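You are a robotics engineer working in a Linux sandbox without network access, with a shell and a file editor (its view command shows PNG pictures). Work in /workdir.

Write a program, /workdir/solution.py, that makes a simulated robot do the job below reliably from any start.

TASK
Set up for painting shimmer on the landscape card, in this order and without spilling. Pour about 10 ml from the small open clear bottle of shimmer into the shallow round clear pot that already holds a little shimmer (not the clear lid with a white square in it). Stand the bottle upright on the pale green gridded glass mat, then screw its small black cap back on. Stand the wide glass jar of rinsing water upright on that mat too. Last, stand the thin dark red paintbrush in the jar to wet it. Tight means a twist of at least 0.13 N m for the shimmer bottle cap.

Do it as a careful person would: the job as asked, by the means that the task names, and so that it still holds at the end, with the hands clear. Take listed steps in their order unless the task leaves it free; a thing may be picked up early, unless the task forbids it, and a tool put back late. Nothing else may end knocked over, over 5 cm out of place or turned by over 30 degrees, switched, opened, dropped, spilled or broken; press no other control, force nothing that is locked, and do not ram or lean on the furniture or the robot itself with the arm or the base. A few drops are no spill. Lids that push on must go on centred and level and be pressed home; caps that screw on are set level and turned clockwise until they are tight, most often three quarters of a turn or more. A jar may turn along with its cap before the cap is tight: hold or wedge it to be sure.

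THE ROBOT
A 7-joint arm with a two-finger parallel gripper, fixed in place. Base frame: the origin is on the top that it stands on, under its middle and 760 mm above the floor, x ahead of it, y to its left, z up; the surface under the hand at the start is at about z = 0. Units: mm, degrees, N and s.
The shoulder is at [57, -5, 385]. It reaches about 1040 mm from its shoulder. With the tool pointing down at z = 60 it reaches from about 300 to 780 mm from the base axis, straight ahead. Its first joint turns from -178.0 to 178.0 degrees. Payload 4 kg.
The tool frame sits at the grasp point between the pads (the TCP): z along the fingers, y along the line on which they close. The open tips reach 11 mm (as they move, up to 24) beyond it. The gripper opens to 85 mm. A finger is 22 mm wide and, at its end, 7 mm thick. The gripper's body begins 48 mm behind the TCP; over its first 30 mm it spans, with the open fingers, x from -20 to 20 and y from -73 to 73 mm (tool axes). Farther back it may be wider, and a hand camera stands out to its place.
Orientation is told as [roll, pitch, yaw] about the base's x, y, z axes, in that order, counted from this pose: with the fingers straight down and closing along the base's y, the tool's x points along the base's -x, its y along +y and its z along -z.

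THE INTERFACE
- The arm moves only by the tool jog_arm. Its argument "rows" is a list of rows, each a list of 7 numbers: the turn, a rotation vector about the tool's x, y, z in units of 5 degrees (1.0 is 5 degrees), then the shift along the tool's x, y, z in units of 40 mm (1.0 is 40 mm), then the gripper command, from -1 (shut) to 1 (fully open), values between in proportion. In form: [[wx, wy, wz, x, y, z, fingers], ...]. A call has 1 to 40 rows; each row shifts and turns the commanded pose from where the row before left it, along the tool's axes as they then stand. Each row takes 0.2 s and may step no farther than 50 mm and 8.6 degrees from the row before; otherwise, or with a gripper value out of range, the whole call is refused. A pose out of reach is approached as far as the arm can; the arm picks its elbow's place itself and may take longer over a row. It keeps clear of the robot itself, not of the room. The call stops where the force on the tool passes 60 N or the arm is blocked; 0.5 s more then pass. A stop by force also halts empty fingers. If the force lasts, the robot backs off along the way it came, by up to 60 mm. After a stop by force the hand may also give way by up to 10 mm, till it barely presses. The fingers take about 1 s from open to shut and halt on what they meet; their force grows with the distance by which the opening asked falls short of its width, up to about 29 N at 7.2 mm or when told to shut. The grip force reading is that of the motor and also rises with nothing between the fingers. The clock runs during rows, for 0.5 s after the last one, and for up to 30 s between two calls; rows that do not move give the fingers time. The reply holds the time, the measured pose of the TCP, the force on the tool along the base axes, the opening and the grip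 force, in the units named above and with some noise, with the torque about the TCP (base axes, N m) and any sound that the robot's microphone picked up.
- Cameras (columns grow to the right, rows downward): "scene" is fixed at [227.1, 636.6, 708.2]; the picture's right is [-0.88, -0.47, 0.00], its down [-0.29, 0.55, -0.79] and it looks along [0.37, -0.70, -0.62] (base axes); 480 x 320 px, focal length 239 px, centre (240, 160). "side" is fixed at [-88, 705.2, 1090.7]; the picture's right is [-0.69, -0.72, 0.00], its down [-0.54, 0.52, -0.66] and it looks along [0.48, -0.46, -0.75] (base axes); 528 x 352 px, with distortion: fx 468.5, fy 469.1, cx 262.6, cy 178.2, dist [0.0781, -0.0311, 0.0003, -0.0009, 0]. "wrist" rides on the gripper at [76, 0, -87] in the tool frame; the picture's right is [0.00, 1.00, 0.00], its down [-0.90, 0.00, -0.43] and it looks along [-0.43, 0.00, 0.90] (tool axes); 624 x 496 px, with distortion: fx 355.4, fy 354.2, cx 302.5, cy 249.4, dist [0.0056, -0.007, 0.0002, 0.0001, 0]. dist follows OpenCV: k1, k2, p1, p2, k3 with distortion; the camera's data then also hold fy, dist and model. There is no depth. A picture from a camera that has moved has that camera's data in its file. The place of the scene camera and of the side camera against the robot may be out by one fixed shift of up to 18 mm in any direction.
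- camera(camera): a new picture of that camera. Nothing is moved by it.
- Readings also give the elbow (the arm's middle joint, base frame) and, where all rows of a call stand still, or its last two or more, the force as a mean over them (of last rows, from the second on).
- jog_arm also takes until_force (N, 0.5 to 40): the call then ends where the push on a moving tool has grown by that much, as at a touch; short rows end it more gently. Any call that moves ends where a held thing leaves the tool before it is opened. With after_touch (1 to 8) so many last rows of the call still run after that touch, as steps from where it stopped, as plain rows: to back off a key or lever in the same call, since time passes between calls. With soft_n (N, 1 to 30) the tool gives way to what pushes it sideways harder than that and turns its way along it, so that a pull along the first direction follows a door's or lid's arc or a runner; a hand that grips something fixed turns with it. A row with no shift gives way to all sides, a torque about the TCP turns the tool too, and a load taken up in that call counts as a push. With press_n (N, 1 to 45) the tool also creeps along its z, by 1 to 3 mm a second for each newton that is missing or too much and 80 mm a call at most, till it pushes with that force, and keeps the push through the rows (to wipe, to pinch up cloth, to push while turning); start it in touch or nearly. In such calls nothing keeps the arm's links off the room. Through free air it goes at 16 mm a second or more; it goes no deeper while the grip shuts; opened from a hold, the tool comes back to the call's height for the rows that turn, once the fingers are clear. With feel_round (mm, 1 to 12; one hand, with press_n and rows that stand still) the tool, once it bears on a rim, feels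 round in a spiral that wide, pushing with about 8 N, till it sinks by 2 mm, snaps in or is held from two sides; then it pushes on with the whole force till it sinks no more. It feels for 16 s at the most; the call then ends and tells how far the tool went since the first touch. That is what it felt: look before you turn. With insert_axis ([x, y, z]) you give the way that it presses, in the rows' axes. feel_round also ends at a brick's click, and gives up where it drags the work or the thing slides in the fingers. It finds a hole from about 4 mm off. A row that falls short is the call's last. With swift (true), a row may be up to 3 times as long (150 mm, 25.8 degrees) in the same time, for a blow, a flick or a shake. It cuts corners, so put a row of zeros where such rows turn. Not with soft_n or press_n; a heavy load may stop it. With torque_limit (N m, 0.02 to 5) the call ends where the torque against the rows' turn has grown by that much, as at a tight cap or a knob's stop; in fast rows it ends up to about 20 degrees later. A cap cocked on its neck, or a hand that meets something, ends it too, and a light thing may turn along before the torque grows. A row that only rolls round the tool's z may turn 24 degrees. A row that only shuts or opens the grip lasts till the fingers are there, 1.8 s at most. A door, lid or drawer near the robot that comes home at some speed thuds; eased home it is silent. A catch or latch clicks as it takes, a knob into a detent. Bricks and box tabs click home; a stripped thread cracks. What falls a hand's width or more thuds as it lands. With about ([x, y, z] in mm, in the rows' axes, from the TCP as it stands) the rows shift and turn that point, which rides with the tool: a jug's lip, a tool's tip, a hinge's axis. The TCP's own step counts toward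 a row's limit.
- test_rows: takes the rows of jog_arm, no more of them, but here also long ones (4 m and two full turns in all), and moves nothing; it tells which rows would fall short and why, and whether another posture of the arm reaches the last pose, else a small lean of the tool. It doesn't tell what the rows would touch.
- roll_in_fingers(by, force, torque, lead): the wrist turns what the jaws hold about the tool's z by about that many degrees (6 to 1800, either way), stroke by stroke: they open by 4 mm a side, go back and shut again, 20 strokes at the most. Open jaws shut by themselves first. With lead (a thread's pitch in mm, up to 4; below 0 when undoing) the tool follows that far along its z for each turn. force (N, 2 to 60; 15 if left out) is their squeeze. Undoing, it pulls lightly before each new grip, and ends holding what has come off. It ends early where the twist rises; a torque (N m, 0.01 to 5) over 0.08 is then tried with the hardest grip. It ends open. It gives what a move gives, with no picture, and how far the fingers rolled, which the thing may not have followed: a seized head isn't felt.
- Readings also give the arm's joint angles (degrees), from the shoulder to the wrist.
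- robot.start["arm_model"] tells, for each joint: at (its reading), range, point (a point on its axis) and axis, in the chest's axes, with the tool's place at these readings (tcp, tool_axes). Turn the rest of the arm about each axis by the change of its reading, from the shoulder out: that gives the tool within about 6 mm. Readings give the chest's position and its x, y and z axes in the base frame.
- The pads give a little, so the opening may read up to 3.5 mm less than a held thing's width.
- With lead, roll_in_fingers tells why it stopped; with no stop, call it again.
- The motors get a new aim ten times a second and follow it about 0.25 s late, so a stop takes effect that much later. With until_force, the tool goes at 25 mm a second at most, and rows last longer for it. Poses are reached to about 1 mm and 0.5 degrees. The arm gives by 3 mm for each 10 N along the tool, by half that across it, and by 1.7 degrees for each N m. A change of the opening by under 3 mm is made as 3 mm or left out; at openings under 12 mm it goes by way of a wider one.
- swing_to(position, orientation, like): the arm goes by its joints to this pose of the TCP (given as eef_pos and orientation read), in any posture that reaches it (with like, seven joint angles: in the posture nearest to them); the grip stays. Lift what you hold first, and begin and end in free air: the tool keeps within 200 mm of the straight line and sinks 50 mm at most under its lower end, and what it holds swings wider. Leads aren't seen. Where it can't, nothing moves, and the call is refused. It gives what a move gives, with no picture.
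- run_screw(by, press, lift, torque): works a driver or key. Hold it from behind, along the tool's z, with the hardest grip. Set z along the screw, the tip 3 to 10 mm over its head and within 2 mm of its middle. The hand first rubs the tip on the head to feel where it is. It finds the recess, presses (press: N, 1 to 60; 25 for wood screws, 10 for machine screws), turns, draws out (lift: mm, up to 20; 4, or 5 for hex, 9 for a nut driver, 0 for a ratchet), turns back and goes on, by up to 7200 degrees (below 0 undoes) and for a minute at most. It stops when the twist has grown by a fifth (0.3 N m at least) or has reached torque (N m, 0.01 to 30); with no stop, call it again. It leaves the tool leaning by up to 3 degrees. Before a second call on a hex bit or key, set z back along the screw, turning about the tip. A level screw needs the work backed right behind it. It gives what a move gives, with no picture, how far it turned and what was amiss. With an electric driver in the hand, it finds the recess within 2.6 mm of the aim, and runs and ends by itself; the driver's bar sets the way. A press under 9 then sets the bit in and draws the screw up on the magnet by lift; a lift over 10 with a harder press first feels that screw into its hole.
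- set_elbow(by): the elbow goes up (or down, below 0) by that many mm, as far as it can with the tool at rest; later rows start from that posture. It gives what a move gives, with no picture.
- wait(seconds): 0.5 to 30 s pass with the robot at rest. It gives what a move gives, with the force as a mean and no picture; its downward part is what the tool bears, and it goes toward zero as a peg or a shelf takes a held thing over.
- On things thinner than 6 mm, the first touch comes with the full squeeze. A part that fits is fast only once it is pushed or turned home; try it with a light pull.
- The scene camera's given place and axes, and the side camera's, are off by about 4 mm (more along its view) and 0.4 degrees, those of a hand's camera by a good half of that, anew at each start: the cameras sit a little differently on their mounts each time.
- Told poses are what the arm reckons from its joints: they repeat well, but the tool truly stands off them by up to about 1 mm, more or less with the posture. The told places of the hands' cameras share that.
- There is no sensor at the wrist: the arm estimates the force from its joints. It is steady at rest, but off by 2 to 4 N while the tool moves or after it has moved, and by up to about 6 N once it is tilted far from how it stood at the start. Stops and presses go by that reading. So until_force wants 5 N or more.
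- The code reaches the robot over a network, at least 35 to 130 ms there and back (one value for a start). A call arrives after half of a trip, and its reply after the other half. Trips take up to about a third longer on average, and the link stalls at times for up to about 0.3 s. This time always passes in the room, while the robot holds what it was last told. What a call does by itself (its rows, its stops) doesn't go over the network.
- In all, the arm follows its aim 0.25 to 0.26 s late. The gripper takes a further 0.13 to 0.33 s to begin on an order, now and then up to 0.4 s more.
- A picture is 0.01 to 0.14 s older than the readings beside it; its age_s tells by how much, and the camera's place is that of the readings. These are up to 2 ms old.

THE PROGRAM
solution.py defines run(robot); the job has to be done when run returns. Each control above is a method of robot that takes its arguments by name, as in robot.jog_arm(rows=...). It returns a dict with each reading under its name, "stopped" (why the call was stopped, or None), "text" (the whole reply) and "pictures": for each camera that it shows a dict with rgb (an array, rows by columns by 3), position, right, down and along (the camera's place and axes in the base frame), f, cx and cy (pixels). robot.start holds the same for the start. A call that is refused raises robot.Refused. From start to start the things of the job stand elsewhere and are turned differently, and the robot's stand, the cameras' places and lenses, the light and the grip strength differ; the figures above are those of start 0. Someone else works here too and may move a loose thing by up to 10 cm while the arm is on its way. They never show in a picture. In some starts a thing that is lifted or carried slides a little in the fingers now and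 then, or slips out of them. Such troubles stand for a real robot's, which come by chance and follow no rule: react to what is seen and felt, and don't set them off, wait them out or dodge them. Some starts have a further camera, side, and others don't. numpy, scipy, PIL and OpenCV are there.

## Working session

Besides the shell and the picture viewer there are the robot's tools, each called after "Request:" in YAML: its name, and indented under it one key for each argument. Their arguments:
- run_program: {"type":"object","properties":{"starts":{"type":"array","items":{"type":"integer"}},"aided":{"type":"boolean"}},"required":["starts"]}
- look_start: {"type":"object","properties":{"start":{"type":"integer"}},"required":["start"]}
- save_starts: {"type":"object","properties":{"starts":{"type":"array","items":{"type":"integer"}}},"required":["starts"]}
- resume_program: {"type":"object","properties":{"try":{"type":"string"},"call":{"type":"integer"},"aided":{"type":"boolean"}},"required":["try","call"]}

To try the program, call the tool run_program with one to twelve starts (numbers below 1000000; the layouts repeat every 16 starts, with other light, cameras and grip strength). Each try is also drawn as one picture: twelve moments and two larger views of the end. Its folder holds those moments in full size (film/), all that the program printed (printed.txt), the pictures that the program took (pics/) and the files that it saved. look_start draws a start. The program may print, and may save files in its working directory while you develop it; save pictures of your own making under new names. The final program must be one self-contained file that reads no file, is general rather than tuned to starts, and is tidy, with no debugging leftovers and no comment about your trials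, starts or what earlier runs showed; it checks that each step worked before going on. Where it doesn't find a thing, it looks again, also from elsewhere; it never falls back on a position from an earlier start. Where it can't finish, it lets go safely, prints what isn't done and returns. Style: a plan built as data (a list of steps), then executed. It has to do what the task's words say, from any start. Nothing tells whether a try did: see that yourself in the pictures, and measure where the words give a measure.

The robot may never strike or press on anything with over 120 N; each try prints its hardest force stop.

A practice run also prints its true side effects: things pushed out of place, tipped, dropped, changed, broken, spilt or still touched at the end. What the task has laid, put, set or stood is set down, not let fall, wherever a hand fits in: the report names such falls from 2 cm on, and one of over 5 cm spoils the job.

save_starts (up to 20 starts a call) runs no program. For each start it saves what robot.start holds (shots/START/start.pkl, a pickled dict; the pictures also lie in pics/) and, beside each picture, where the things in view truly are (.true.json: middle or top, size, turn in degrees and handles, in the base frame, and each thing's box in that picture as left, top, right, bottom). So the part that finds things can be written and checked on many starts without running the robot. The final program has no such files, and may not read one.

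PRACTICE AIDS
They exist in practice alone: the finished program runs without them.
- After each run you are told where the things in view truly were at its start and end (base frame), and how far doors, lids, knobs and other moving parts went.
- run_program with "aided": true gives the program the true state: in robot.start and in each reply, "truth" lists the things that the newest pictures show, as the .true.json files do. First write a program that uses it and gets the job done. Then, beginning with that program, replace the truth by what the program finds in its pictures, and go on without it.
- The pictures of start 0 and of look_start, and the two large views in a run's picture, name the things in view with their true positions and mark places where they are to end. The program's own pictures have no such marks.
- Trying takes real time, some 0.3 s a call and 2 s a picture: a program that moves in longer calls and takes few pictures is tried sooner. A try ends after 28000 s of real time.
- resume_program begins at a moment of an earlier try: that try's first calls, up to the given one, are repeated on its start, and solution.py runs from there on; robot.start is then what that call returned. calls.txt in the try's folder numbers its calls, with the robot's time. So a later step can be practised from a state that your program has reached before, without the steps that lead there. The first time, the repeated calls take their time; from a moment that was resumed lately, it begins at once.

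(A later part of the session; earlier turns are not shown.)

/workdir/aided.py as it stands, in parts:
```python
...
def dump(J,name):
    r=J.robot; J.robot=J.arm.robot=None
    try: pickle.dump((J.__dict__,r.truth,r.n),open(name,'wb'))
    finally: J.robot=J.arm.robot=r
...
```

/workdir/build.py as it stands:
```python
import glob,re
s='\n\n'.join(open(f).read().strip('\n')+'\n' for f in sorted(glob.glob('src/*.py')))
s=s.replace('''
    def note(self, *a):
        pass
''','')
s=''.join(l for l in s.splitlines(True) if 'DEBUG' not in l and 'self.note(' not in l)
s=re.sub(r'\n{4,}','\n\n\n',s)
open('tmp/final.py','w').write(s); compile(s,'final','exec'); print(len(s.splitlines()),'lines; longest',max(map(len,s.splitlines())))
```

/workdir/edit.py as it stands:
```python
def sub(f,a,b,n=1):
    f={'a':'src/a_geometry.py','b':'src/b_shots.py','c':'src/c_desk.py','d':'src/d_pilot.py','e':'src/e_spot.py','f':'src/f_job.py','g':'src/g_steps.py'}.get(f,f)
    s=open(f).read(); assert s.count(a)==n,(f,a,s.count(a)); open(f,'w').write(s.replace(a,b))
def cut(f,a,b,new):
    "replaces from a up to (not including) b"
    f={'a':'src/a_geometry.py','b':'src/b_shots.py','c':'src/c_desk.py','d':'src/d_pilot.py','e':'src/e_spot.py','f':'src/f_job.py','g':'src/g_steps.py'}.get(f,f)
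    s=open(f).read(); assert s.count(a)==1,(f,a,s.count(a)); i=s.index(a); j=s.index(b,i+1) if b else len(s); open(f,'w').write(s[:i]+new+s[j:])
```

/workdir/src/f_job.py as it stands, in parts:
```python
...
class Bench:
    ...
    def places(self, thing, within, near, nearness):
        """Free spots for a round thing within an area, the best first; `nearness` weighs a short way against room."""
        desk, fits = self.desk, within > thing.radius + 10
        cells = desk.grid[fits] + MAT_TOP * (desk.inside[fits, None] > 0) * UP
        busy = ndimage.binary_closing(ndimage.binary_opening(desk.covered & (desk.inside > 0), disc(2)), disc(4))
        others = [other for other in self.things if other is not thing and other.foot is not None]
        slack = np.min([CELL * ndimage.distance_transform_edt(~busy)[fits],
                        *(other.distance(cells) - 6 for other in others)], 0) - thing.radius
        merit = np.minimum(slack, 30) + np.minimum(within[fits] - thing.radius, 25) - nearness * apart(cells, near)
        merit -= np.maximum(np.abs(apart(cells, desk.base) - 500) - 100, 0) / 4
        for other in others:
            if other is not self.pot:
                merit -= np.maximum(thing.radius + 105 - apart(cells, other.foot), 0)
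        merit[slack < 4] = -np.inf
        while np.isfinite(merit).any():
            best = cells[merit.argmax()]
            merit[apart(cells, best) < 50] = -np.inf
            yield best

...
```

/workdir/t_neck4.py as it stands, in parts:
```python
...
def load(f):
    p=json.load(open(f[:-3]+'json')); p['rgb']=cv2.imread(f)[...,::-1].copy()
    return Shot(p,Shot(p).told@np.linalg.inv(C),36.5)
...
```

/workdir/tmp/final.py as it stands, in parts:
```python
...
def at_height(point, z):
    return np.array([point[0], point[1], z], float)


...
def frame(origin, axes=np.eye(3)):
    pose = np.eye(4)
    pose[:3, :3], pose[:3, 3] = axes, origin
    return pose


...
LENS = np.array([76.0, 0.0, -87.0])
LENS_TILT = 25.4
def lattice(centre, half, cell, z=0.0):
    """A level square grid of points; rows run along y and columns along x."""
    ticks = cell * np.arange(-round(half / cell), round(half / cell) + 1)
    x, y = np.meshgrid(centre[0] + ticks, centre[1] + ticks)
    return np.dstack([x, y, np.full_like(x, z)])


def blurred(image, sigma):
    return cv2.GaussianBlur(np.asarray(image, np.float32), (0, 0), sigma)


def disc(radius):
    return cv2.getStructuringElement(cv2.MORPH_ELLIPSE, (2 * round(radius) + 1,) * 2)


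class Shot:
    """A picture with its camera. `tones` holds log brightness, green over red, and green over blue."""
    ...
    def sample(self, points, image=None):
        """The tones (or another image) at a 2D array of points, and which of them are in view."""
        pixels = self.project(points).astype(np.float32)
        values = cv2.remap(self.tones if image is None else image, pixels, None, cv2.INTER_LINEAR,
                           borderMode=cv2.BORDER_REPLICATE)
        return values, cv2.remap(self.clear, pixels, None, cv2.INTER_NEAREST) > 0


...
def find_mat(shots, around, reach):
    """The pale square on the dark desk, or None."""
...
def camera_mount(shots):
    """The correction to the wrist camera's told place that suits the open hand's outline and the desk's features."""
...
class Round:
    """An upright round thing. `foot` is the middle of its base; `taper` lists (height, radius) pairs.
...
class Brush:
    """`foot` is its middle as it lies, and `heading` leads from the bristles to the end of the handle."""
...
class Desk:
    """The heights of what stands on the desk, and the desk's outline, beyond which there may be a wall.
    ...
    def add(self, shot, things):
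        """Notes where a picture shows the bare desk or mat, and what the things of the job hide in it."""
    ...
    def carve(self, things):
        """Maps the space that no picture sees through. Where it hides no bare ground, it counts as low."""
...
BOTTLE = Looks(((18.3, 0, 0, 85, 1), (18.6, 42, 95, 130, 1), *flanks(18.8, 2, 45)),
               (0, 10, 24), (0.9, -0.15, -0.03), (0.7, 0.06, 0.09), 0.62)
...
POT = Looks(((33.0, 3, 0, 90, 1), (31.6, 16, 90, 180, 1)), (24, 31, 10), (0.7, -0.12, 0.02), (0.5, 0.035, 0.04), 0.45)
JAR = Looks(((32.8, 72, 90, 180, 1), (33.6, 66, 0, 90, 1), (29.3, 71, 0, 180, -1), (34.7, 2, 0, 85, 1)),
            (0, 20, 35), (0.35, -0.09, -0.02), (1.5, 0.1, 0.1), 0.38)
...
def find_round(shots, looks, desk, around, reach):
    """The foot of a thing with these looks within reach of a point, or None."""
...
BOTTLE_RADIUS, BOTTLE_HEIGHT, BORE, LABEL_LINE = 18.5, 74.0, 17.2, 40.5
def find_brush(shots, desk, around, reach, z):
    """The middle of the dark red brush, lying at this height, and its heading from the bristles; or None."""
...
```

View /workdir/tmp/card051.png

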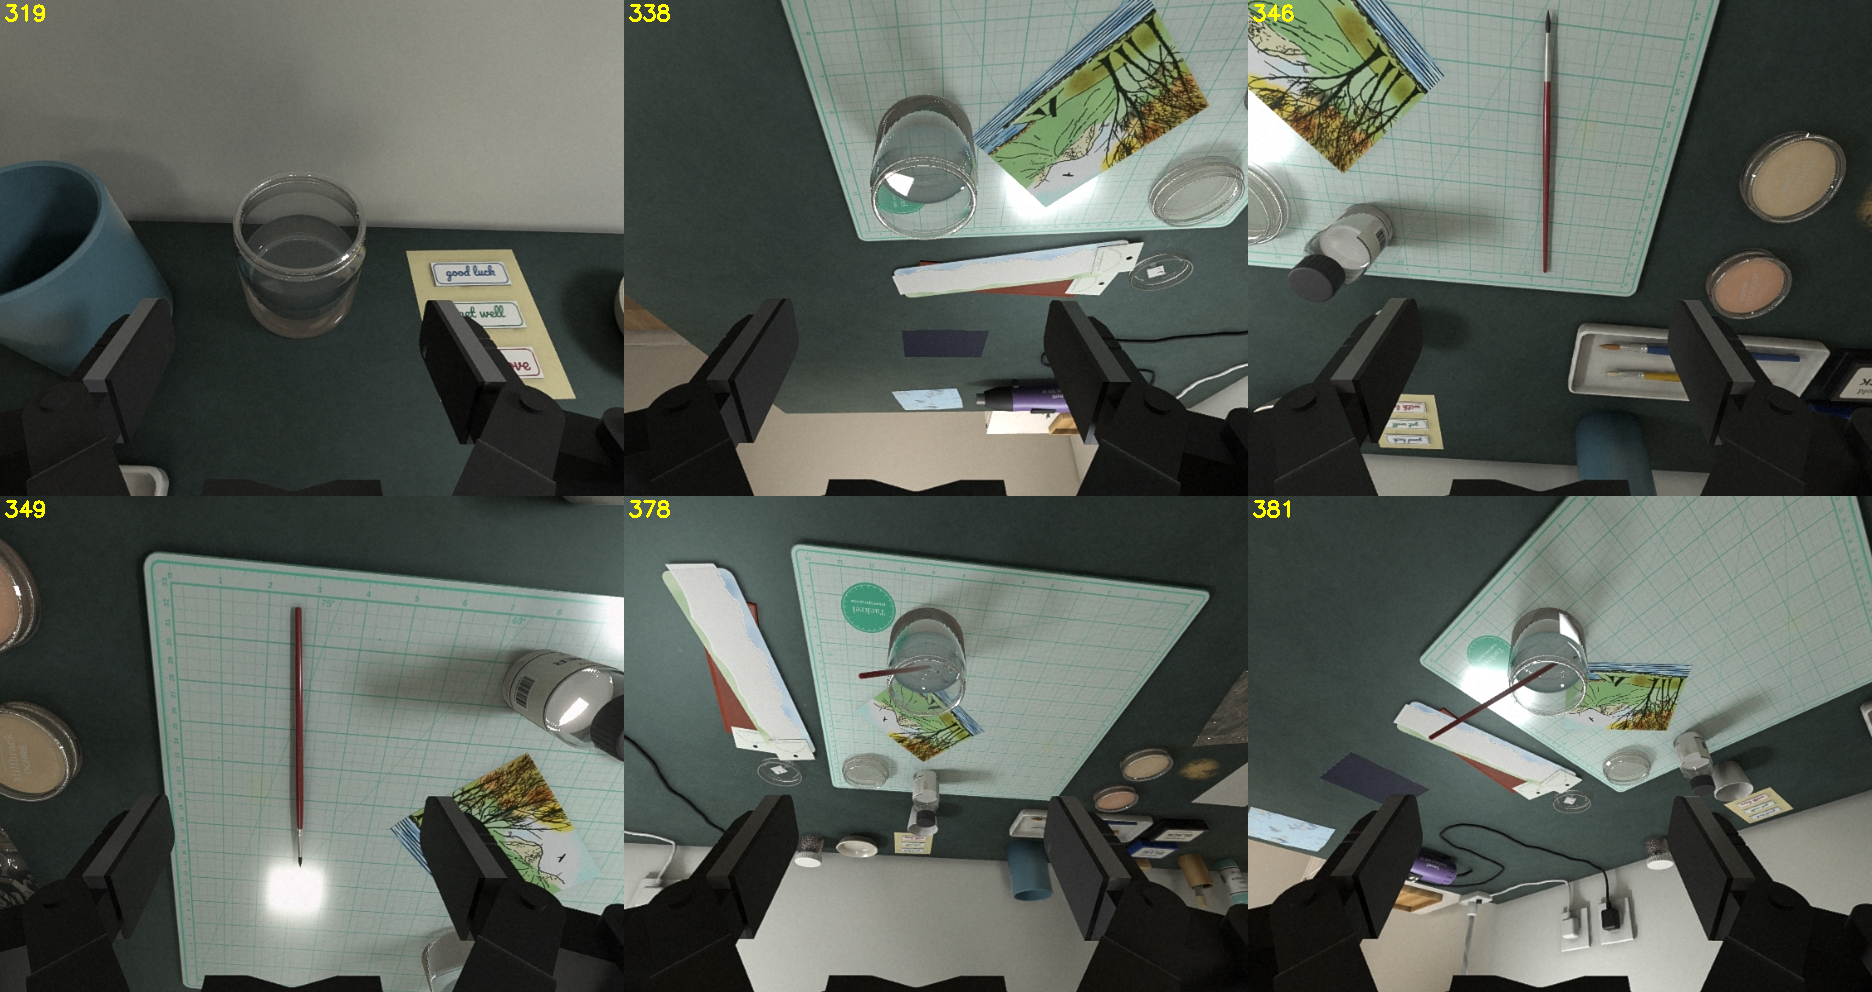

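```bash
cd /workdir && cat > tmp/topdown.py <<'E'
import glob,json,numpy as np,cv2,sys
def top(f,c,half=130,s=2.2,z=5.5):
    j=json.load(open(f[:-4]+'.json')); im=cv2.imread(f)
    n=int(2*half*s); g=(np.arange(n)-n/2)/s
    X,Y=np.meshgrid(c[0]+g,c[1]-g); P=np.stack([X,Y,np.full_like(X,z)],-1)-np.array(j['position'])
    zz=P@np.array(j['along']); u=j['cx']+j['f']*(P@np.array(j['right']))/zz; v=j['cy']+j['fy']*(P@np.array(j['down']))/zz
    u[zz<10]=-1
    out=cv2.remap(im,u.astype(np.float32),v.astype(np.float32),cv2.INTER_CUBIC)
    return out,(lambda p:(int(n/2+(p[0]-c[0])*s),int(n/2-(p[1]-c[1])*s))),s
if __name__=='__main__':
    d='runs/068_start600051/pics/'
    fs=sorted(glob.glob(d+'*wrist.png'))
    t=[]
    for f in [fs[1],fs[2],fs[3],fs[-11],fs[-10],fs[-1]]:
        o,px,s=top(f,(440,310))
        cv2.circle(o,px((445,236)),int(35*s),(0,0,255),1)
        cv2.putText(o,f.split('/')[-1][:3],(4,20),0,0.7,(0,255,255),2); t.append(o)
    cv2.imwrite('tmp/card051b.png',np.vstack([np.hstack(t[:3]),np.hstack(t[3:])]))
E
python tmp/topdown.py; sed -n 629,710p solution.py
```

```text
class Desk:
    """The heights of what stands on the desk, and the desk's outline, beyond which there may be a wall.

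    `inside` tells how far each cell lies within the mat, and `plain` how far within a patch of bare desk.
    """

    def __init__(self, shots, mat, base):
        self.mat, self.base = mat, base
        self.grid = lattice(mat.centre, 680, CELL)
        self.inside = mat.inside(self.grid)
        views = [shot.sample(self.grid) for shot in shots]
        self.mat_tone, self.desk_tone = (np.median(np.concatenate([tones[seen & where] for tones, seen in views]), 0)
                                         for where in (self.inside > 15, np.abs(self.inside + 80) < 60))
        self.views, self.plain = [], np.zeros(self.inside.shape)
        self.bare, self.seen = np.zeros((2, *self.inside.shape), bool)
        self.depth = self.covered = self.heights = self.air = None

    def cell(self, points):
        return (np.asarray(points)[..., :2] - self.grid[0, 0, :2]) / CELL

    def index(self, points):
        """The rows and columns of the cells under these points."""
        return tuple(np.moveaxis(np.clip(np.rint(self.cell(points)).astype(int), 0, len(self.grid) - 1), -1, 0)[::-1])

    def lookup(self, layer, points):
        return layer[self.index(points)]

    def add(self, shot, things):
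        """Notes where a picture shows the bare desk or mat, and what the things of the job hide in it."""
        tones, seen = shot.sample(self.grid, blurred(shot.tones, 1.5))
        from_desk, from_mat = tones - self.desk_tone, tones - self.mat_tone
        desk = (np.abs(from_desk[..., 1]) < 0.06) & (np.abs(from_desk[..., 2]) < 0.07)
        mat = (from_mat[..., 1] > -0.04) & (np.abs(from_mat[..., 2]) < 0.06)
        bare = ndimage.binary_opening(np.where(self.inside > -12, mat, desk) & seen, disc(1))
        explained = np.zeros(bare.shape, np.uint8)
        for thing in things:
            shell = placed(thing.pose, thing.shell(5))
            shadow = shot.eye + (shell - shot.eye) * shot.eye[2] / (shot.eye[2] - shell[:, 2:])
            cv2.fillConvexPoly(explained, cv2.convexHull(np.rint(self.cell(shadow)).astype(np.int32)), 1)
        self.views.append((shot.eye, bare, seen & ~bare & (explained == 0)))
        self.bare |= bare
        self.seen |= seen
        even = np.abs(tones[..., 0] - blurred(tones[..., 0], 1.5)) < 0.06
        self.plain = np.maximum(self.plain, CELL * ndimage.distance_transform_edt(desk & seen & even & (self.inside < 0)))

    def carve(self, things):
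        """Maps the space that no picture sees through. Where it hides no bare ground, it counts as low."""
        parts, _ = ndimage.label(ndimage.binary_opening(self.bare, disc(2)) | (self.inside > -20))
        reach = (parts == parts[self.inside > 0][0]) | (apart(self.grid, self.base) < 400)
        for thing in things:
            reach |= thing.distance(self.grid) < 10
        top = cv2.fillConvexPoly(np.zeros(reach.shape, np.uint8), cv2.convexHull(np.argwhere(reach.T).astype(np.int32)), 1)
        self.depth = CELL * (ndimage.distance_transform_edt(top) - ndimage.distance_transform_edt(top == 0))
        self.covered = ~self.bare & (self.depth > 0) & (np.any([hidden for *_, hidden in self.views], 0) | ~self.seen)
        fringe = ndimage.binary_dilation(self.covered, disc(1))
        kinds = [(bare + 2 * ndimage.binary_erosion(hidden & ~fringe, disc(1))).astype(np.uint8)
                 for _, bare, hidden in self.views]
        levels = np.arange(0.0, TALLEST + 40, CELL)
        heights, standing = np.zeros(top.shape), self.covered.copy()
        for z in levels[levels <= TALLEST]:
            behind = []
            for (eye, _, _), kind in zip(self.views, kinds):
                scale, (x, y) = eye[2] / (eye[2] - z), self.cell(eye)
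                stretch = np.array([[scale, 0, x * (1 - scale)], [0, scale, y * (1 - scale)]])
                behind.append(cv2.warpAffine(kind, stretch, kind.shape, flags=cv2.INTER_NEAREST | cv2.WARP_INVERSE_MAP))
            behind = np.array(behind)
            standing &= ~(behind == 1).any(0)
            heights[standing & ((behind == 2).any(0) | ((z <= LOW) & (self.inside < -12)))] = z
        self.heights = ndimage.grey_opening(heights, 2)
        self.air = CELL * ndimage.distance_transform_edt(self.heights[..., None] < np.maximum(levels, 1)) - CELL / 2

    def clearance(self, points, things):
        """How near each row of points comes to the wall, the robot's stand, the clutter and the things."""
        z = points[..., 2]
        gaps = np.min([self.lookup(self.depth, points) - 4 - np.maximum(z - 60, 0) / 4,
                       np.maximum(STAND[0] - points, points - STAND[1]).max(-1), apart(points, self.base) - 110], 0)
        low = z < TALLEST + 36
        air = self.air[(*self.index(points[low]), np.maximum(z[low] / CELL, 0).astype(int))]
        gaps[low] = np.min([gaps[low], air, *(thing.distance(points[low]) for thing in things)], 0)
        return np.minimum(gaps.min(-1), 40.0)
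```

View /workdir/tmp/card051b.png

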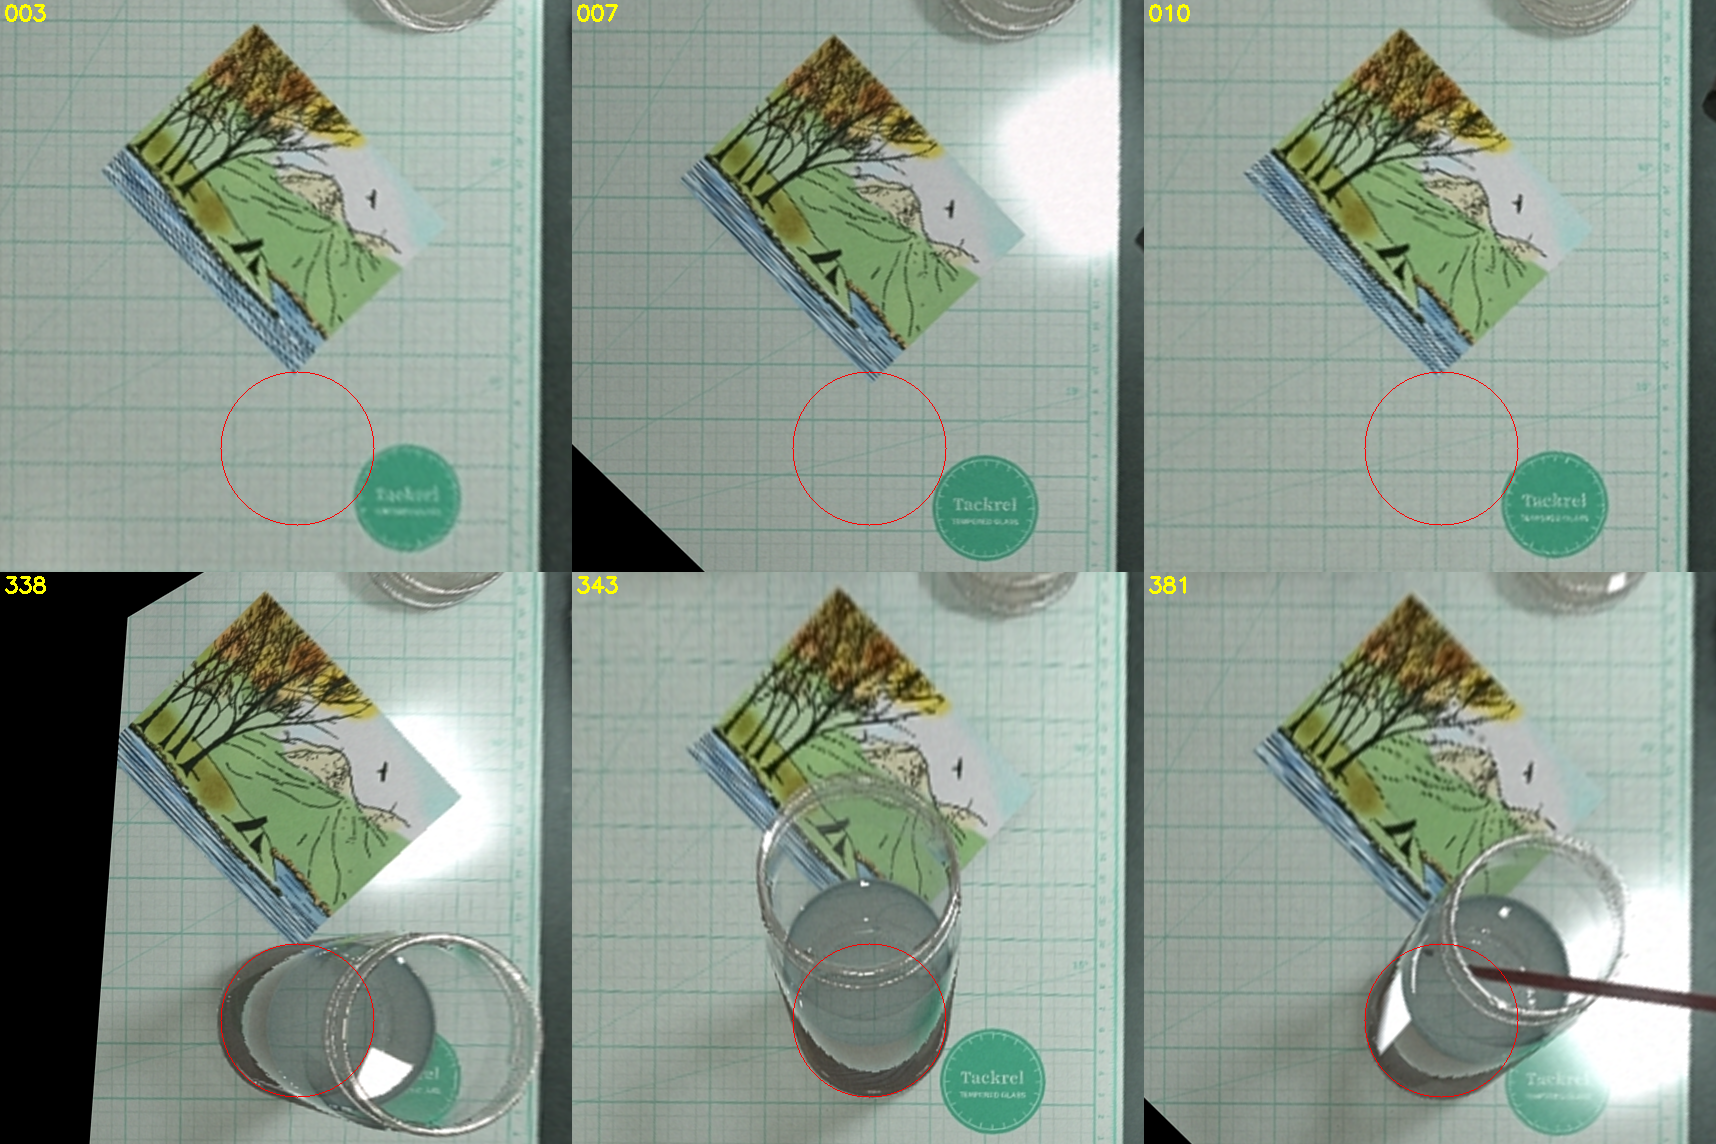

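```bash
cd /workdir && cat dev.py | head -70; sed -n 369,457p solution.py; sed -n 559,566p solution.py
```

```text
"development helpers: loads src parts, logs calls, saves pictures"
import glob,pickle,time,sys,os
for _f in sorted(glob.glob('/workdir/src/*.py')): exec(compile(open(_f).read(),_f,'exec'),globals())
class Spy:
    def __init__(s,robot,verbose=True):
        s._r=robot; s.start=robot.start; s.Refused=robot.Refused; s.n=0; s.last=robot.start; s.verbose=verbose; s.tag=''; s.truth={}
        s.note(robot.start)
    def note(s,l):
        s.now={t['name']:t for t in l.get('truth') or []}; s.truth.update(s.now)
    def __getattr__(s,name):
        def f(**k):
            try: l=getattr(s._r,name)(**k)
            except s.Refused as e: print('  REFUSED',name,np.round(k.get('like',[])),str(e)[:200]); raise
            s.n+=1; s.note(l)
            if name=='camera':
                c=k['camera']; pic=dict(l['pictures'][c]); pic.pop('rgb')
                pickle.dump(dict(pic=pic,reading={a:b for a,b in s.last.items() if a in('eef_pos','orientation','finger_gap','time','joint angles')},truth=l.get('truth'),tag=s.tag),open(f'{s.n:03d}_{c}.pkl','wb'))
                if s.verbose: print(f'#{s.n} camera {c} {s.tag}')
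            elif 'eef_pos' in l:
                s.last=l
                extra=[x for x in l['text'].split('\n') if not x.startswith(('time','eef','orient','wrist_f','moment','finger_gap','grip_f','joint','elbow','chest'))]
                if s.verbose: print(f'#{s.n}',name,{a:b for a,b in k.items() if a not in('rows','position','orientation','like')} or '',len(k.get('rows',[])),'t',l['time'],l['eef_pos'],l['orientation'],'F',l['wrist_force'],'M',l['moment'],'gap',l['finger_gap'],l['grip_force'],'q',[round(x) for x in l['joint angles']],*extra)
            elif s.verbose and 'in reach' not in l['text'][:24]: print(f'#{s.n}',name,l['text'][:300])
            return l
        return f
    def pic(s,tag,cam='wrist'):
        s.tag=tag; l=s.camera(camera=cam); s.tag=''; return l
    def at(s,name):
        t=s.truth[name]; return np.array([*t['centre'][:2],t['foot_top_z'][0]],float)
    def show(s,*names):
        for n in names:
            t=s.truth.get(n); print('   TRUTH',n,t and (t['centre'],t['yaw'],t['tilt'],t['foot_top_z'],{k:v for k,v in t.items() if k not in('name','centre','size','yaw','tilt','foot_top_z')}))
def loadrun(d,cam='wrist'):
    out=[]
    pngs=sorted(glob.glob(f'{d}/pics/*_{cam}.png'),key=lambda f:int(os.path.basename(f).split('_')[0]))
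    pk=sorted(glob.glob(f'{d}/*_{cam}.pkl')); pngs=pngs[len(pngs)-len(pk):]
    for f,png in zip(pk,pngs):
        x=pickle.load(open(f,'rb')); x['n']=int(os.path.basename(f).split('_')[0])
        x['pic']['rgb']=cv2.imread(png)[...,::-1].copy()
        r=x['reading']; x['pose']=frame(r['eef_pos'],Rotation.from_euler('xyz',r['orientation'],degrees=True).as_matrix()@FINGERS_DOWN)
        x['T']={t['name']:t for t in x['truth'] or []}
        out.append(x)
    return out

def sheet(d,tags,cols=3,z=1.0,crop=None,cam='wrist',out='/workdir/tmp/m.png',gam=1.0):
    from mont import mont
    if os.path.exists(out): os.remove(out)
    L=loadrun(d,cam); ims=[]
    for t in tags:
        for x in L:
            if x['tag']==t or x['n']==t:
                i=x['pic']['rgb'][...,::-1]
                if crop: i=i[crop[1]:crop[3],crop[0]:crop[2]]
                i=cv2.resize((255*(i/255.)**gam).astype(np.uint8),None,fx=z,fy=z,interpolation=cv2.INTER_CUBIC if z>=1 else cv2.INTER_AREA)
                cv2.putText(i,f"{x['n']} {x['tag']}",(4,14),0,.5,(0,255,255)); ims.append(i)
    mont(ims,out,cols)
def crops(d,tags,name,half=45,out='/workdir/tmp/m.png',cols=4,px=440,gam=0.8,dz=0,show=True):
    "crops round a true thing, scaled alike"
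    from cam0 import View as V
    from mont import mont
    ims=[]
    for x in loadrun(d) if isinstance(d,str) else d:
        if (tags is None or x['tag'] in tags or x['n'] in tags) and name in x['T']:
            v=V(x['pic']); c=np.array(x['T'][name]['centre'])+dz*UP; w=unit(c-v.o); rt=unit(np.cross(w,UP)) if abs(w[2])<.97 else v.A[0]; dn=np.cross(w,rt)
            a,b=np.meshgrid(np.linspace(-half,half,px),np.linspace(-half,half,px))
            i=(255*(v.sample(c+a[...,None]*rt+b[...,None]*dn)/255.)**gam).astype(np.uint8)[...,::-1].copy()
            cv2.putText(i,f"{x['n']} {x['tag']}",(4,14),0,.5,(0,255,255)); ims.append(i)
    if show: mont(ims,out,cols)
    return ims
# ---------------------------------------------------------------- pictures

MAT_SIDE, MAT_TOP = 356.0, 5.0
LENS = np.array([76.0, 0.0, -87.0])
LENS_TILT = 25.4


def lattice(centre, half, cell, z=0.0):
    """A level square grid of points; rows run along y and columns along x."""
    ticks = cell * np.arange(-round(half / cell), round(half / cell) + 1)
    x, y = np.meshgrid(centre[0] + ticks, centre[1] + ticks)
    return np.dstack([x, y, np.full_like(x, z)])


def blurred(image, sigma):
    return cv2.GaussianBlur(np.asarray(image, np.float32), (0, 0), sigma)


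def disc(radius):
    return cv2.getStructuringElement(cv2.MORPH_ELLIPSE, (2 * round(radius) + 1,) * 2)


class Shot:
    """A picture with its camera. `tones` holds log brightness, green over red, and green over blue."""

    def __init__(self, picture, tool=None, gap=None):
        self.rgb = np.ascontiguousarray(picture["rgb"])
        self.told = frame(picture["position"], np.column_stack([picture[k] for k in ("right", "down", "along")]))
        if tool is not None:
            self.told[:3, 3] = placed(tool, LENS)
        self.camera, self.tool = self.told, tool
        self.focal = np.array([picture["f"], picture.get("fy", picture["f"])])
        self.middle = np.array([picture["cx"], picture["cy"]])
        self.dist = np.array(picture.get("dist", np.zeros(5)), float)
        red, green, blue = np.log(self.rgb.astype(np.float32) + 6).transpose(2, 0, 1)
        self.tones = np.dstack([(red + green + blue) / 3, green - red, green - blue])
        self.clear = np.ones(self.rgb.shape[:2], np.uint8)
        if tool is not None:
            for box in hand_boxes(gap)[:5]:
                self.hide(placed(tool, np.stack(np.meshgrid(*(box + [-3, 3])), -1).reshape(-1, 3)))

    @property
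    def eye(self):
        return self.camera[:3, 3]

    def hide(self, points):
        """Leaves out the part of the picture that these points enclose."""
        seen = (points - self.eye) @ self.camera[:3, :3]
        pixels = seen[:, :2] / np.maximum(seen[:, 2:], 2.0) * self.focal + self.middle
        cv2.fillConvexPoly(self.clear, cv2.convexHull(pixels.astype(np.int32)), 0)

    def sight(self, pixel):
        """The line of sight through a pixel, in the camera's axes."""
        bent = (np.asarray(pixel) - self.middle) / self.focal
        return unit(np.r_[cv2.undistortPoints(bent.reshape(1, 1, 2), np.eye(3), self.dist).ravel(), 1.0])

    def project(self, points):
        seen = (points - self.eye) @ self.camera[:3, :3]
        x, y = np.moveaxis(seen[..., :2] / np.maximum(seen[..., 2:], 1e-3), -1, 0)
        rr = np.minimum(x * x + y * y, 3.0)
        k1, k2, p1, p2, k3 = self.dist
        gain = 1 + rr * (k1 + rr * (k2 + rr * k3))
        bent = np.stack([x * gain + 2 * p1 * x * y + p2 * (rr + 2 * x * x),
                         y * gain + 2 * p2 * x * y + p1 * (rr + 2 * y * y)], -1)
        return np.where((rr < 3.0)[..., None], bent * self.focal + self.middle, -99.0)

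    def sample(self, points, image=None):
        """The tones (or another image) at a 2D array of points, and which of them are in view."""
        pixels = self.project(points).astype(np.float32)
        values = cv2.remap(self.tones if image is None else image, pixels, None, cv2.INTER_LINEAR,
                           borderMode=cv2.BORDER_REPLICATE)
        return values, cv2.remap(self.clear, pixels, None, cv2.INTER_NEAREST) > 0


@dataclass
class Mat:
    centre: np.ndarray
    heading: float

    def inside(self, points):
        """How far points lie within the mat's outline (below 0 outside)."""
        local = (np.asarray(points) - self.centre) @ turn(self.heading * UP)
        return MAT_SIDE / 2 - np.abs(local[..., :2]).max(-1)

    def floor(self, point):
        """Height of the surface under a point."""
        return MAT_TOP if self.inside(point) > 0 else 0.0


# ---------------------------------------------------------------- the desk and what stands on it

CELL = 4.0
LOW, TALLEST = 24.0, 112.0
STAND = np.array([[-115.0, -150.0, 0.0], [125.0, 220.0, 105.0]])


@dataclass(eq=False)
```

```bash
cd /workdir && cat > t_card.py <<'E'
from dev import *
import json
def load(d,count=None):
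    shots=[]
    calls=[l.split() for l in open(d+'/calls.txt')]
    fs=sorted(glob.glob(d+'/pics/*_wrist.png'))[1:12]
    for f in fs:
        j=json.load(open(f[:-4]+'.json')); j['rgb']=cv2.imread(f)[...,::-1].copy()
        C=np.column_stack([j[k] for k in('right','down','along')]); s,c=np.sin(np.radians(LENS_TILT)),np.cos(np.radians(LENS_TILT))
        R=C@np.column_stack([[0,1,0],[-c,0,-s],[-s,0,c]]).T
        tool=frame(np.array(j['position'])-R@LENS,R)
        shots.append(Shot(j,tool,85.0))
    return shots
def desk_of(d):
    shots=load(d)
    mount=camera_mount(shots)
    for s in shots: s.camera=s.told@mount
    mat=find_mat(shots,np.array([330,300,0.]),500)
    desk=Desk(shots,mat,np.zeros(3))
    things=[]
    for t in (Round("b",BOTTLE_RADIUS,BOTTLE_HEIGHT,BOTTLE,16.0,((51.5,18.5),(61.5,9.2))),Round("pot",33.,19.,POT),Round("jar",35.,74.,JAR,34.)):
        t.foot=find_round(shots,t.looks,desk,mat.centre,600)
        if t.foot is not None: things.append(t)
    b=Brush("br",2.5,178.); f=find_brush(shots,desk,mat.centre,600,7.5)
    if f is not None: b.foot,b.heading=at_height(f[0],5),f[1]; things.append(b)
    for s in shots: desk.add(s,things)
    desk.carve(things)
    return shots,desk,things
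if __name__=='__main__':
    for d in sys.argv[1:]:
        shots,desk,things=desk_of(d)
        i=np.argwhere(desk.inside>-20); a,b=i.min(0),i.max(0)+1; sl=(slice(a[0],b[0]),slice(a[1],b[1]))
        V=[s.sample(desk.grid,blurred(s.tones,1.5)) for s in shots]
        fine=lattice(desk.mat.centre,260,1.0,5.0)
        pickle.dump(dict(covered=desk.covered,inside=desk.inside,grid=desk.grid,views=desk.views,V=V,mat_tone=desk.mat_tone,mat=(desk.mat.centre,desk.mat.heading),
            pic=shots[1].sample(fine,shots[1].rgb)[0],things=[(t.name,t.foot,t.heading) for t in things]),open('tmp/card_'+d.split('start')[-1]+'.pkl','wb'))
        print(d,desk.mat.centre.round(),len(things),flush=True)
E
export OMP_NUM_THREADS=1; ls -d runs/067_* | xargs timeout 550 python t_card.py > tmp/c1.txt 2>&1 & ls -d runs/068_* | xargs timeout 550 python t_card.py > tmp/c2.txt 2>&1; wait; tail -n 4 tmp/c1.txt tmp/c2.txt
```

```text
==> tmp/c1.txt <==
runs/067_start500136 [285. 290.   5.] 4
runs/067_start500153 [385. 290.   5.] 4
runs/067_start500170 [330. 290.   5.] 4
runs/067_start500187 [280. 290.   5.] 4

==> tmp/c2.txt <==
runs/068_start600068 [290. 470.   5.] 4
runs/068_start600085 [285. 390.   5.] 4
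runs/068_start600102 [235. 340.   5.] 4
runs/068_start600119 [385. 390.   5.] 4
```

```bash
cd /workdir && cat > t_card2.py <<'E'
from dev import *
def show(fn,out):
    t=[]
    for f in sorted(glob.glob('tmp/card_*.pkl')):
        x=pickle.load(open(f,'rb')); busy=fn(x)
        c=x['mat'][0]; im=x['pic'][...,::-1].copy()
        m=cv2.resize(busy.astype(np.uint8),None,fx=4,fy=4,interpolation=cv2.INTER_NEAREST)
        o=int(170*4+2-260); m=m[o:o+521,o:o+521]
        cs,_=cv2.findContours(m,cv2.RETR_LIST,cv2.CHAIN_APPROX_NONE); cv2.drawContours(im,cs,-1,(0,0,255),1)
        im=im[70:450,70:450][::-1].copy(); im=cv2.resize(im,(300,300),interpolation=cv2.INTER_AREA)
        cv2.putText(im,f[9:15],(4,16),0,.55,(0,255,255),2); t.append(im)
    cv2.imwrite(out,np.vstack([np.hstack(t[i:i+6]) for i in range(0,24,6)]))
old=lambda x:ndimage.binary_closing(ndimage.binary_opening(x['covered']&(x['inside']>0),disc(2)),disc(4))
if __name__=='__main__': show(old,'tmp/m.png')
E
python t_card2.py
```

```text
(no output)
```

View /workdir/tmp/m.png

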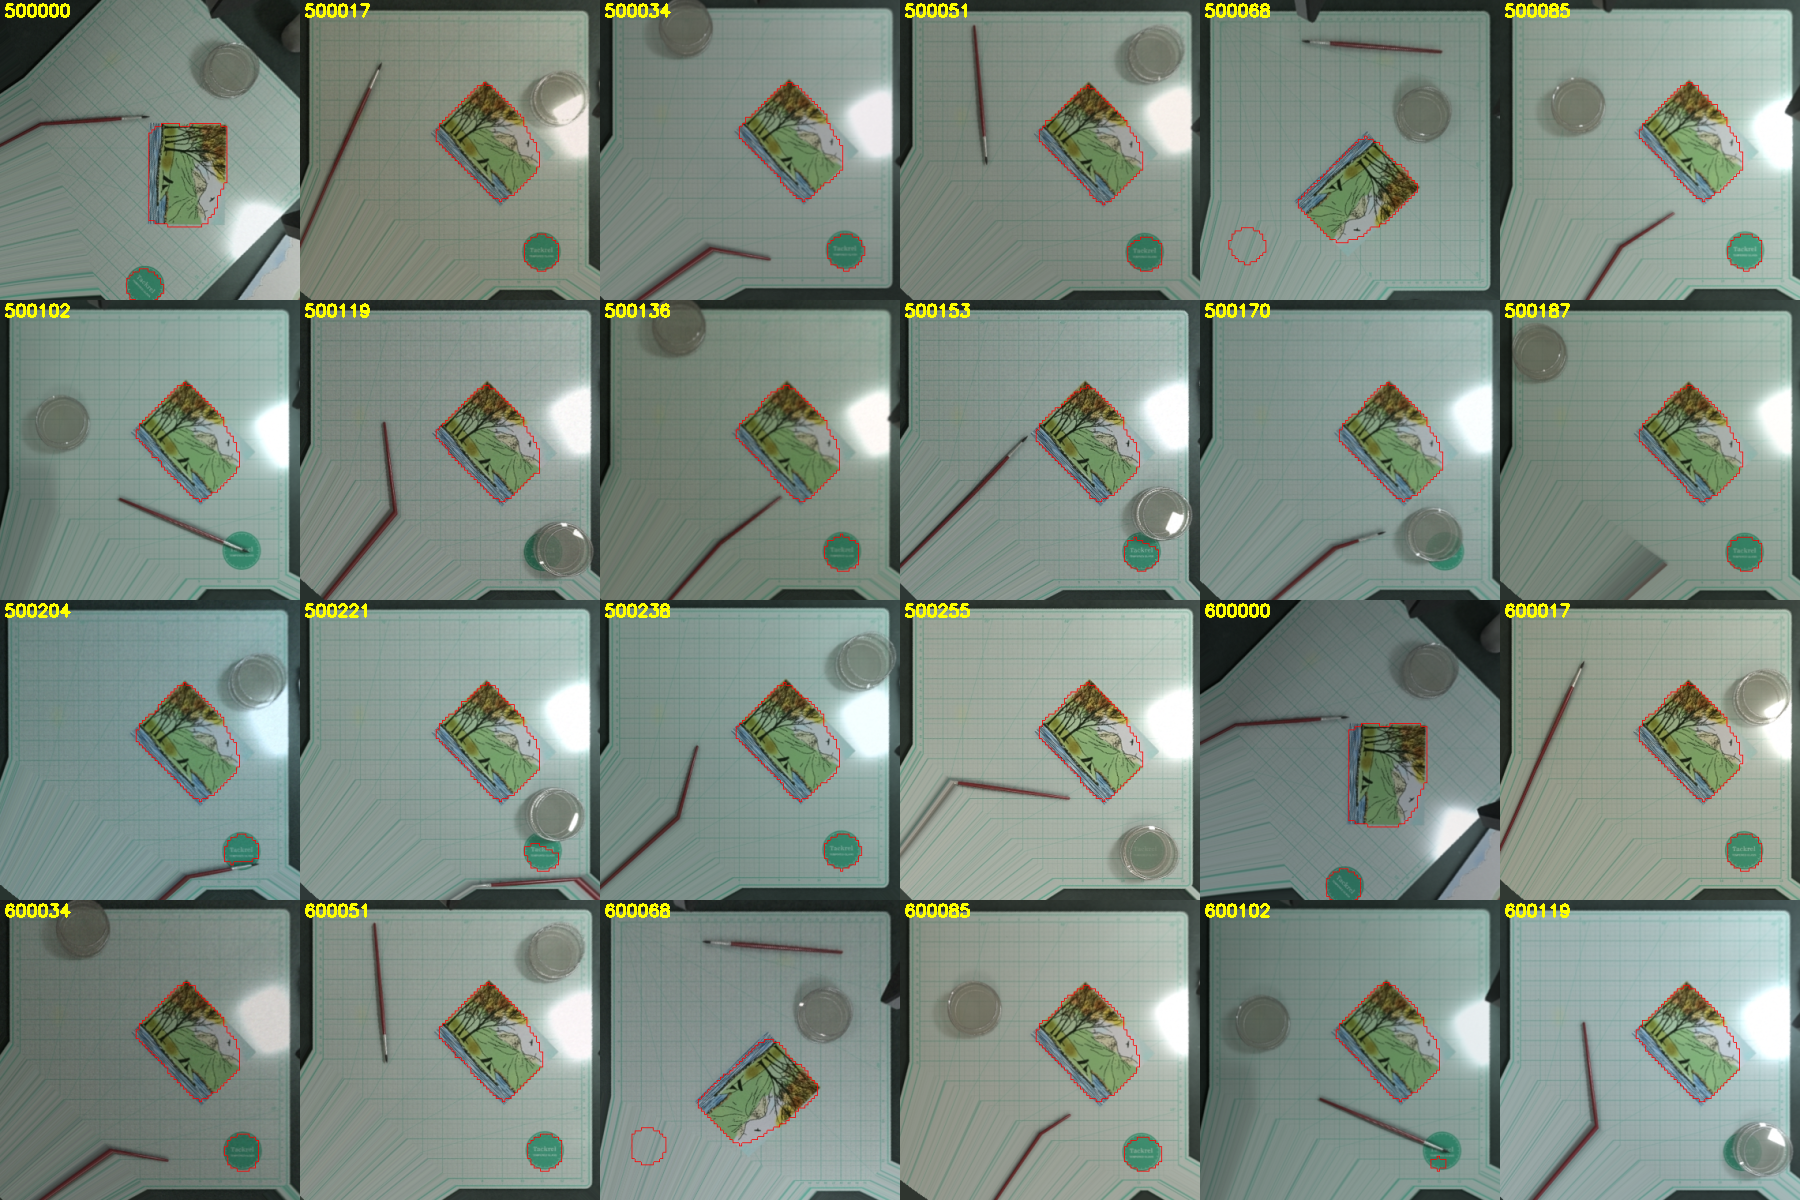

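```bash
cd /workdir && python - <<'E'
from edit import *
sub('c','''    def clearance(self, points, things):
        """How near each row of points comes to the wall''','''    def taken(self):
        """The cells of the mat that are covered. The largest patch is the card, whose pale corner has to be filled in."""
        taken = ndimage.binary_closing(ndimage.binary_opening(self.covered & (self.inside > 0), disc(2)), disc(4))
        if not taken.any():
            return taken
        parts, _ = ndimage.label(taken)
        card = np.argwhere(parts.T == np.bincount(parts[taken]).argmax())
        middle, size, angle = cv2.minAreaRect(card.astype(np.float32))
        corners = cv2.boxPoints((middle, (size[0] + 2, size[1] + 2), angle))
        return cv2.fillConvexPoly(taken.astype(np.uint8), np.rint(corners).astype(np.int32), 1) > 0

    def clearance(self, points, things):
        """How near each row of points comes to the wall''')
sub('f',"""        busy = ndimage.binary_closing(ndimage.binary_opening(desk.covered & (desk.inside > 0), disc(2)), disc(4))
""","")
sub('f',"distance_transform_edt(~busy)[fits]","distance_transform_edt(~desk.taken())[fits]")
E
python - <<'E'
from t_card2 import *
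import types
show(lambda x:Desk.taken(types.SimpleNamespace(**x)),'tmp/m.png')
E
ls t_synth*; sed -n 1,200p $(ls -t t_synth*.py | head -1) | cut -c1-200 | head -70
```

```text
t_synth.py
t_synth2.py
t_synth3.py
from t_synth import *
for a in sys.argv[1:]:
    k,i=map(int,a.split(',')); J=make(k,i); b=J.bottle; b.early=True; t0=time.time(); out=[]
    for rnd in range(2):
        r=plan(J,b,bottle_grips(b,J.desk.base),65,lambda:J.stands(b,J.pot.foot))
        if not r: out.append('move FAIL'); break
        b.foot=(r[3][0][1][-2]@np.linalg.inv(r[2]))[:3,3]
        out.append(f'move {r[:2]} lean {np.degrees(np.arccos(-r[2][2,2])):.0f} to {b.foot.round()}')
        r=plan(J,b,pouring_grips(b,J.desk.base),65,J.pours); out.append(f'pour {r and r[:2]}')
        if r: break
    print(k,i,*out,round(time.time()-t0),'s',flush=True)
```

View /workdir/tmp/m.png

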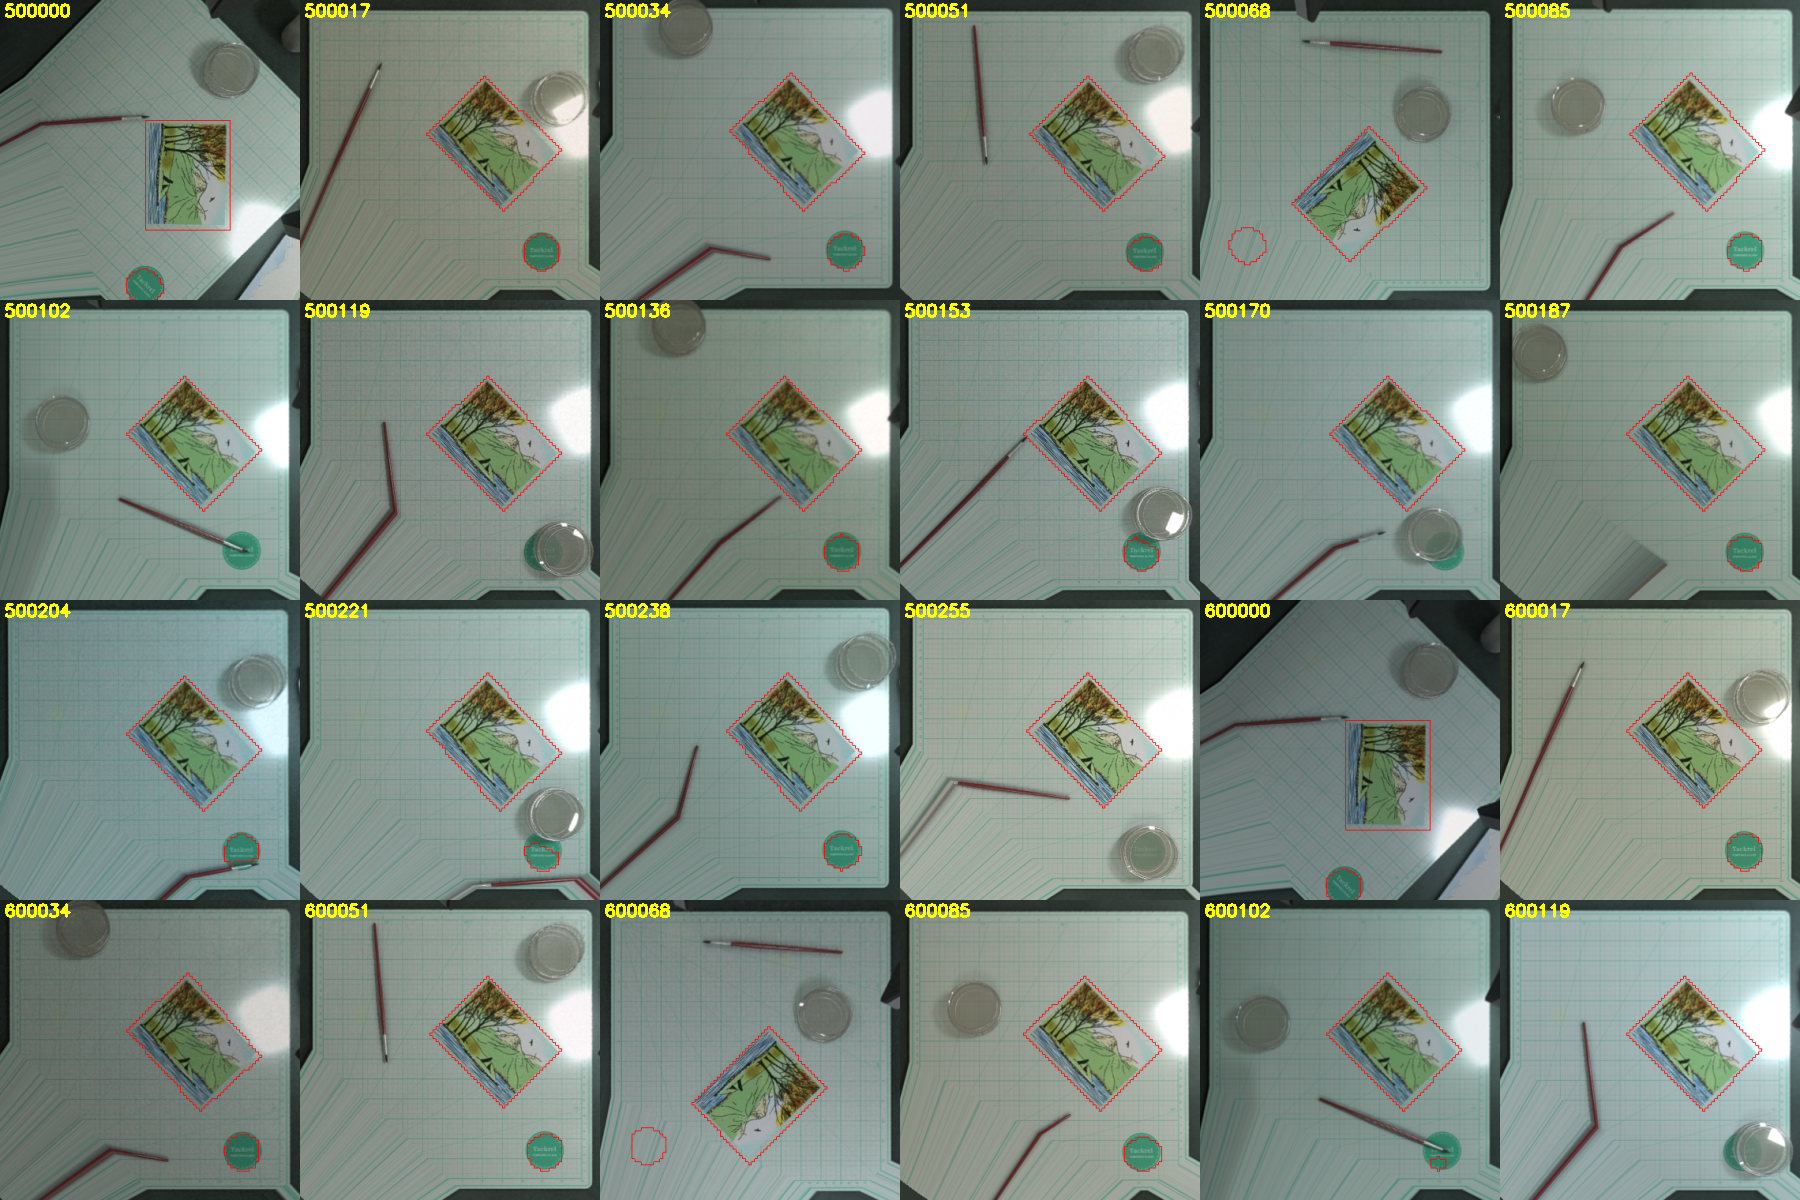

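```bash
cd /workdir && python build.py && cp tmp/final.py solution.py && diff old/final_067.py solution.py
```

```text
1812 lines; longest 126
699a700,710
>     def taken(self):
>         """The cells of the mat that are covered. The largest patch is the card, whose pale corner has to be filled in."""
>         taken = ndimage.binary_closing(ndimage.binary_opening(self.covered & (self.inside > 0), disc(2)), disc(4))
>         if not taken.any():
>             return taken
>         parts, _ = ndimage.label(taken)
>         card = np.argwhere(parts.T == np.bincount(parts[taken]).argmax())
>         middle, size, angle = cv2.minAreaRect(card.astype(np.float32))
>         corners = cv2.boxPoints((middle, (size[0] + 2, size[1] + 2), angle))
>         return cv2.fillConvexPoly(taken.astype(np.uint8), np.rint(corners).astype(np.int32), 1) > 0
> 
1400d1410
<         busy = ndimage.binary_closing(ndimage.binary_opening(desk.covered & (desk.inside > 0), disc(2)), disc(4))
1402c1412
<         slack = np.min([CELL * ndimage.distance_transform_edt(~busy)[fits],
---
>         slack = np.min([CELL * ndimage.distance_transform_edt(~desk.taken())[fits],
```

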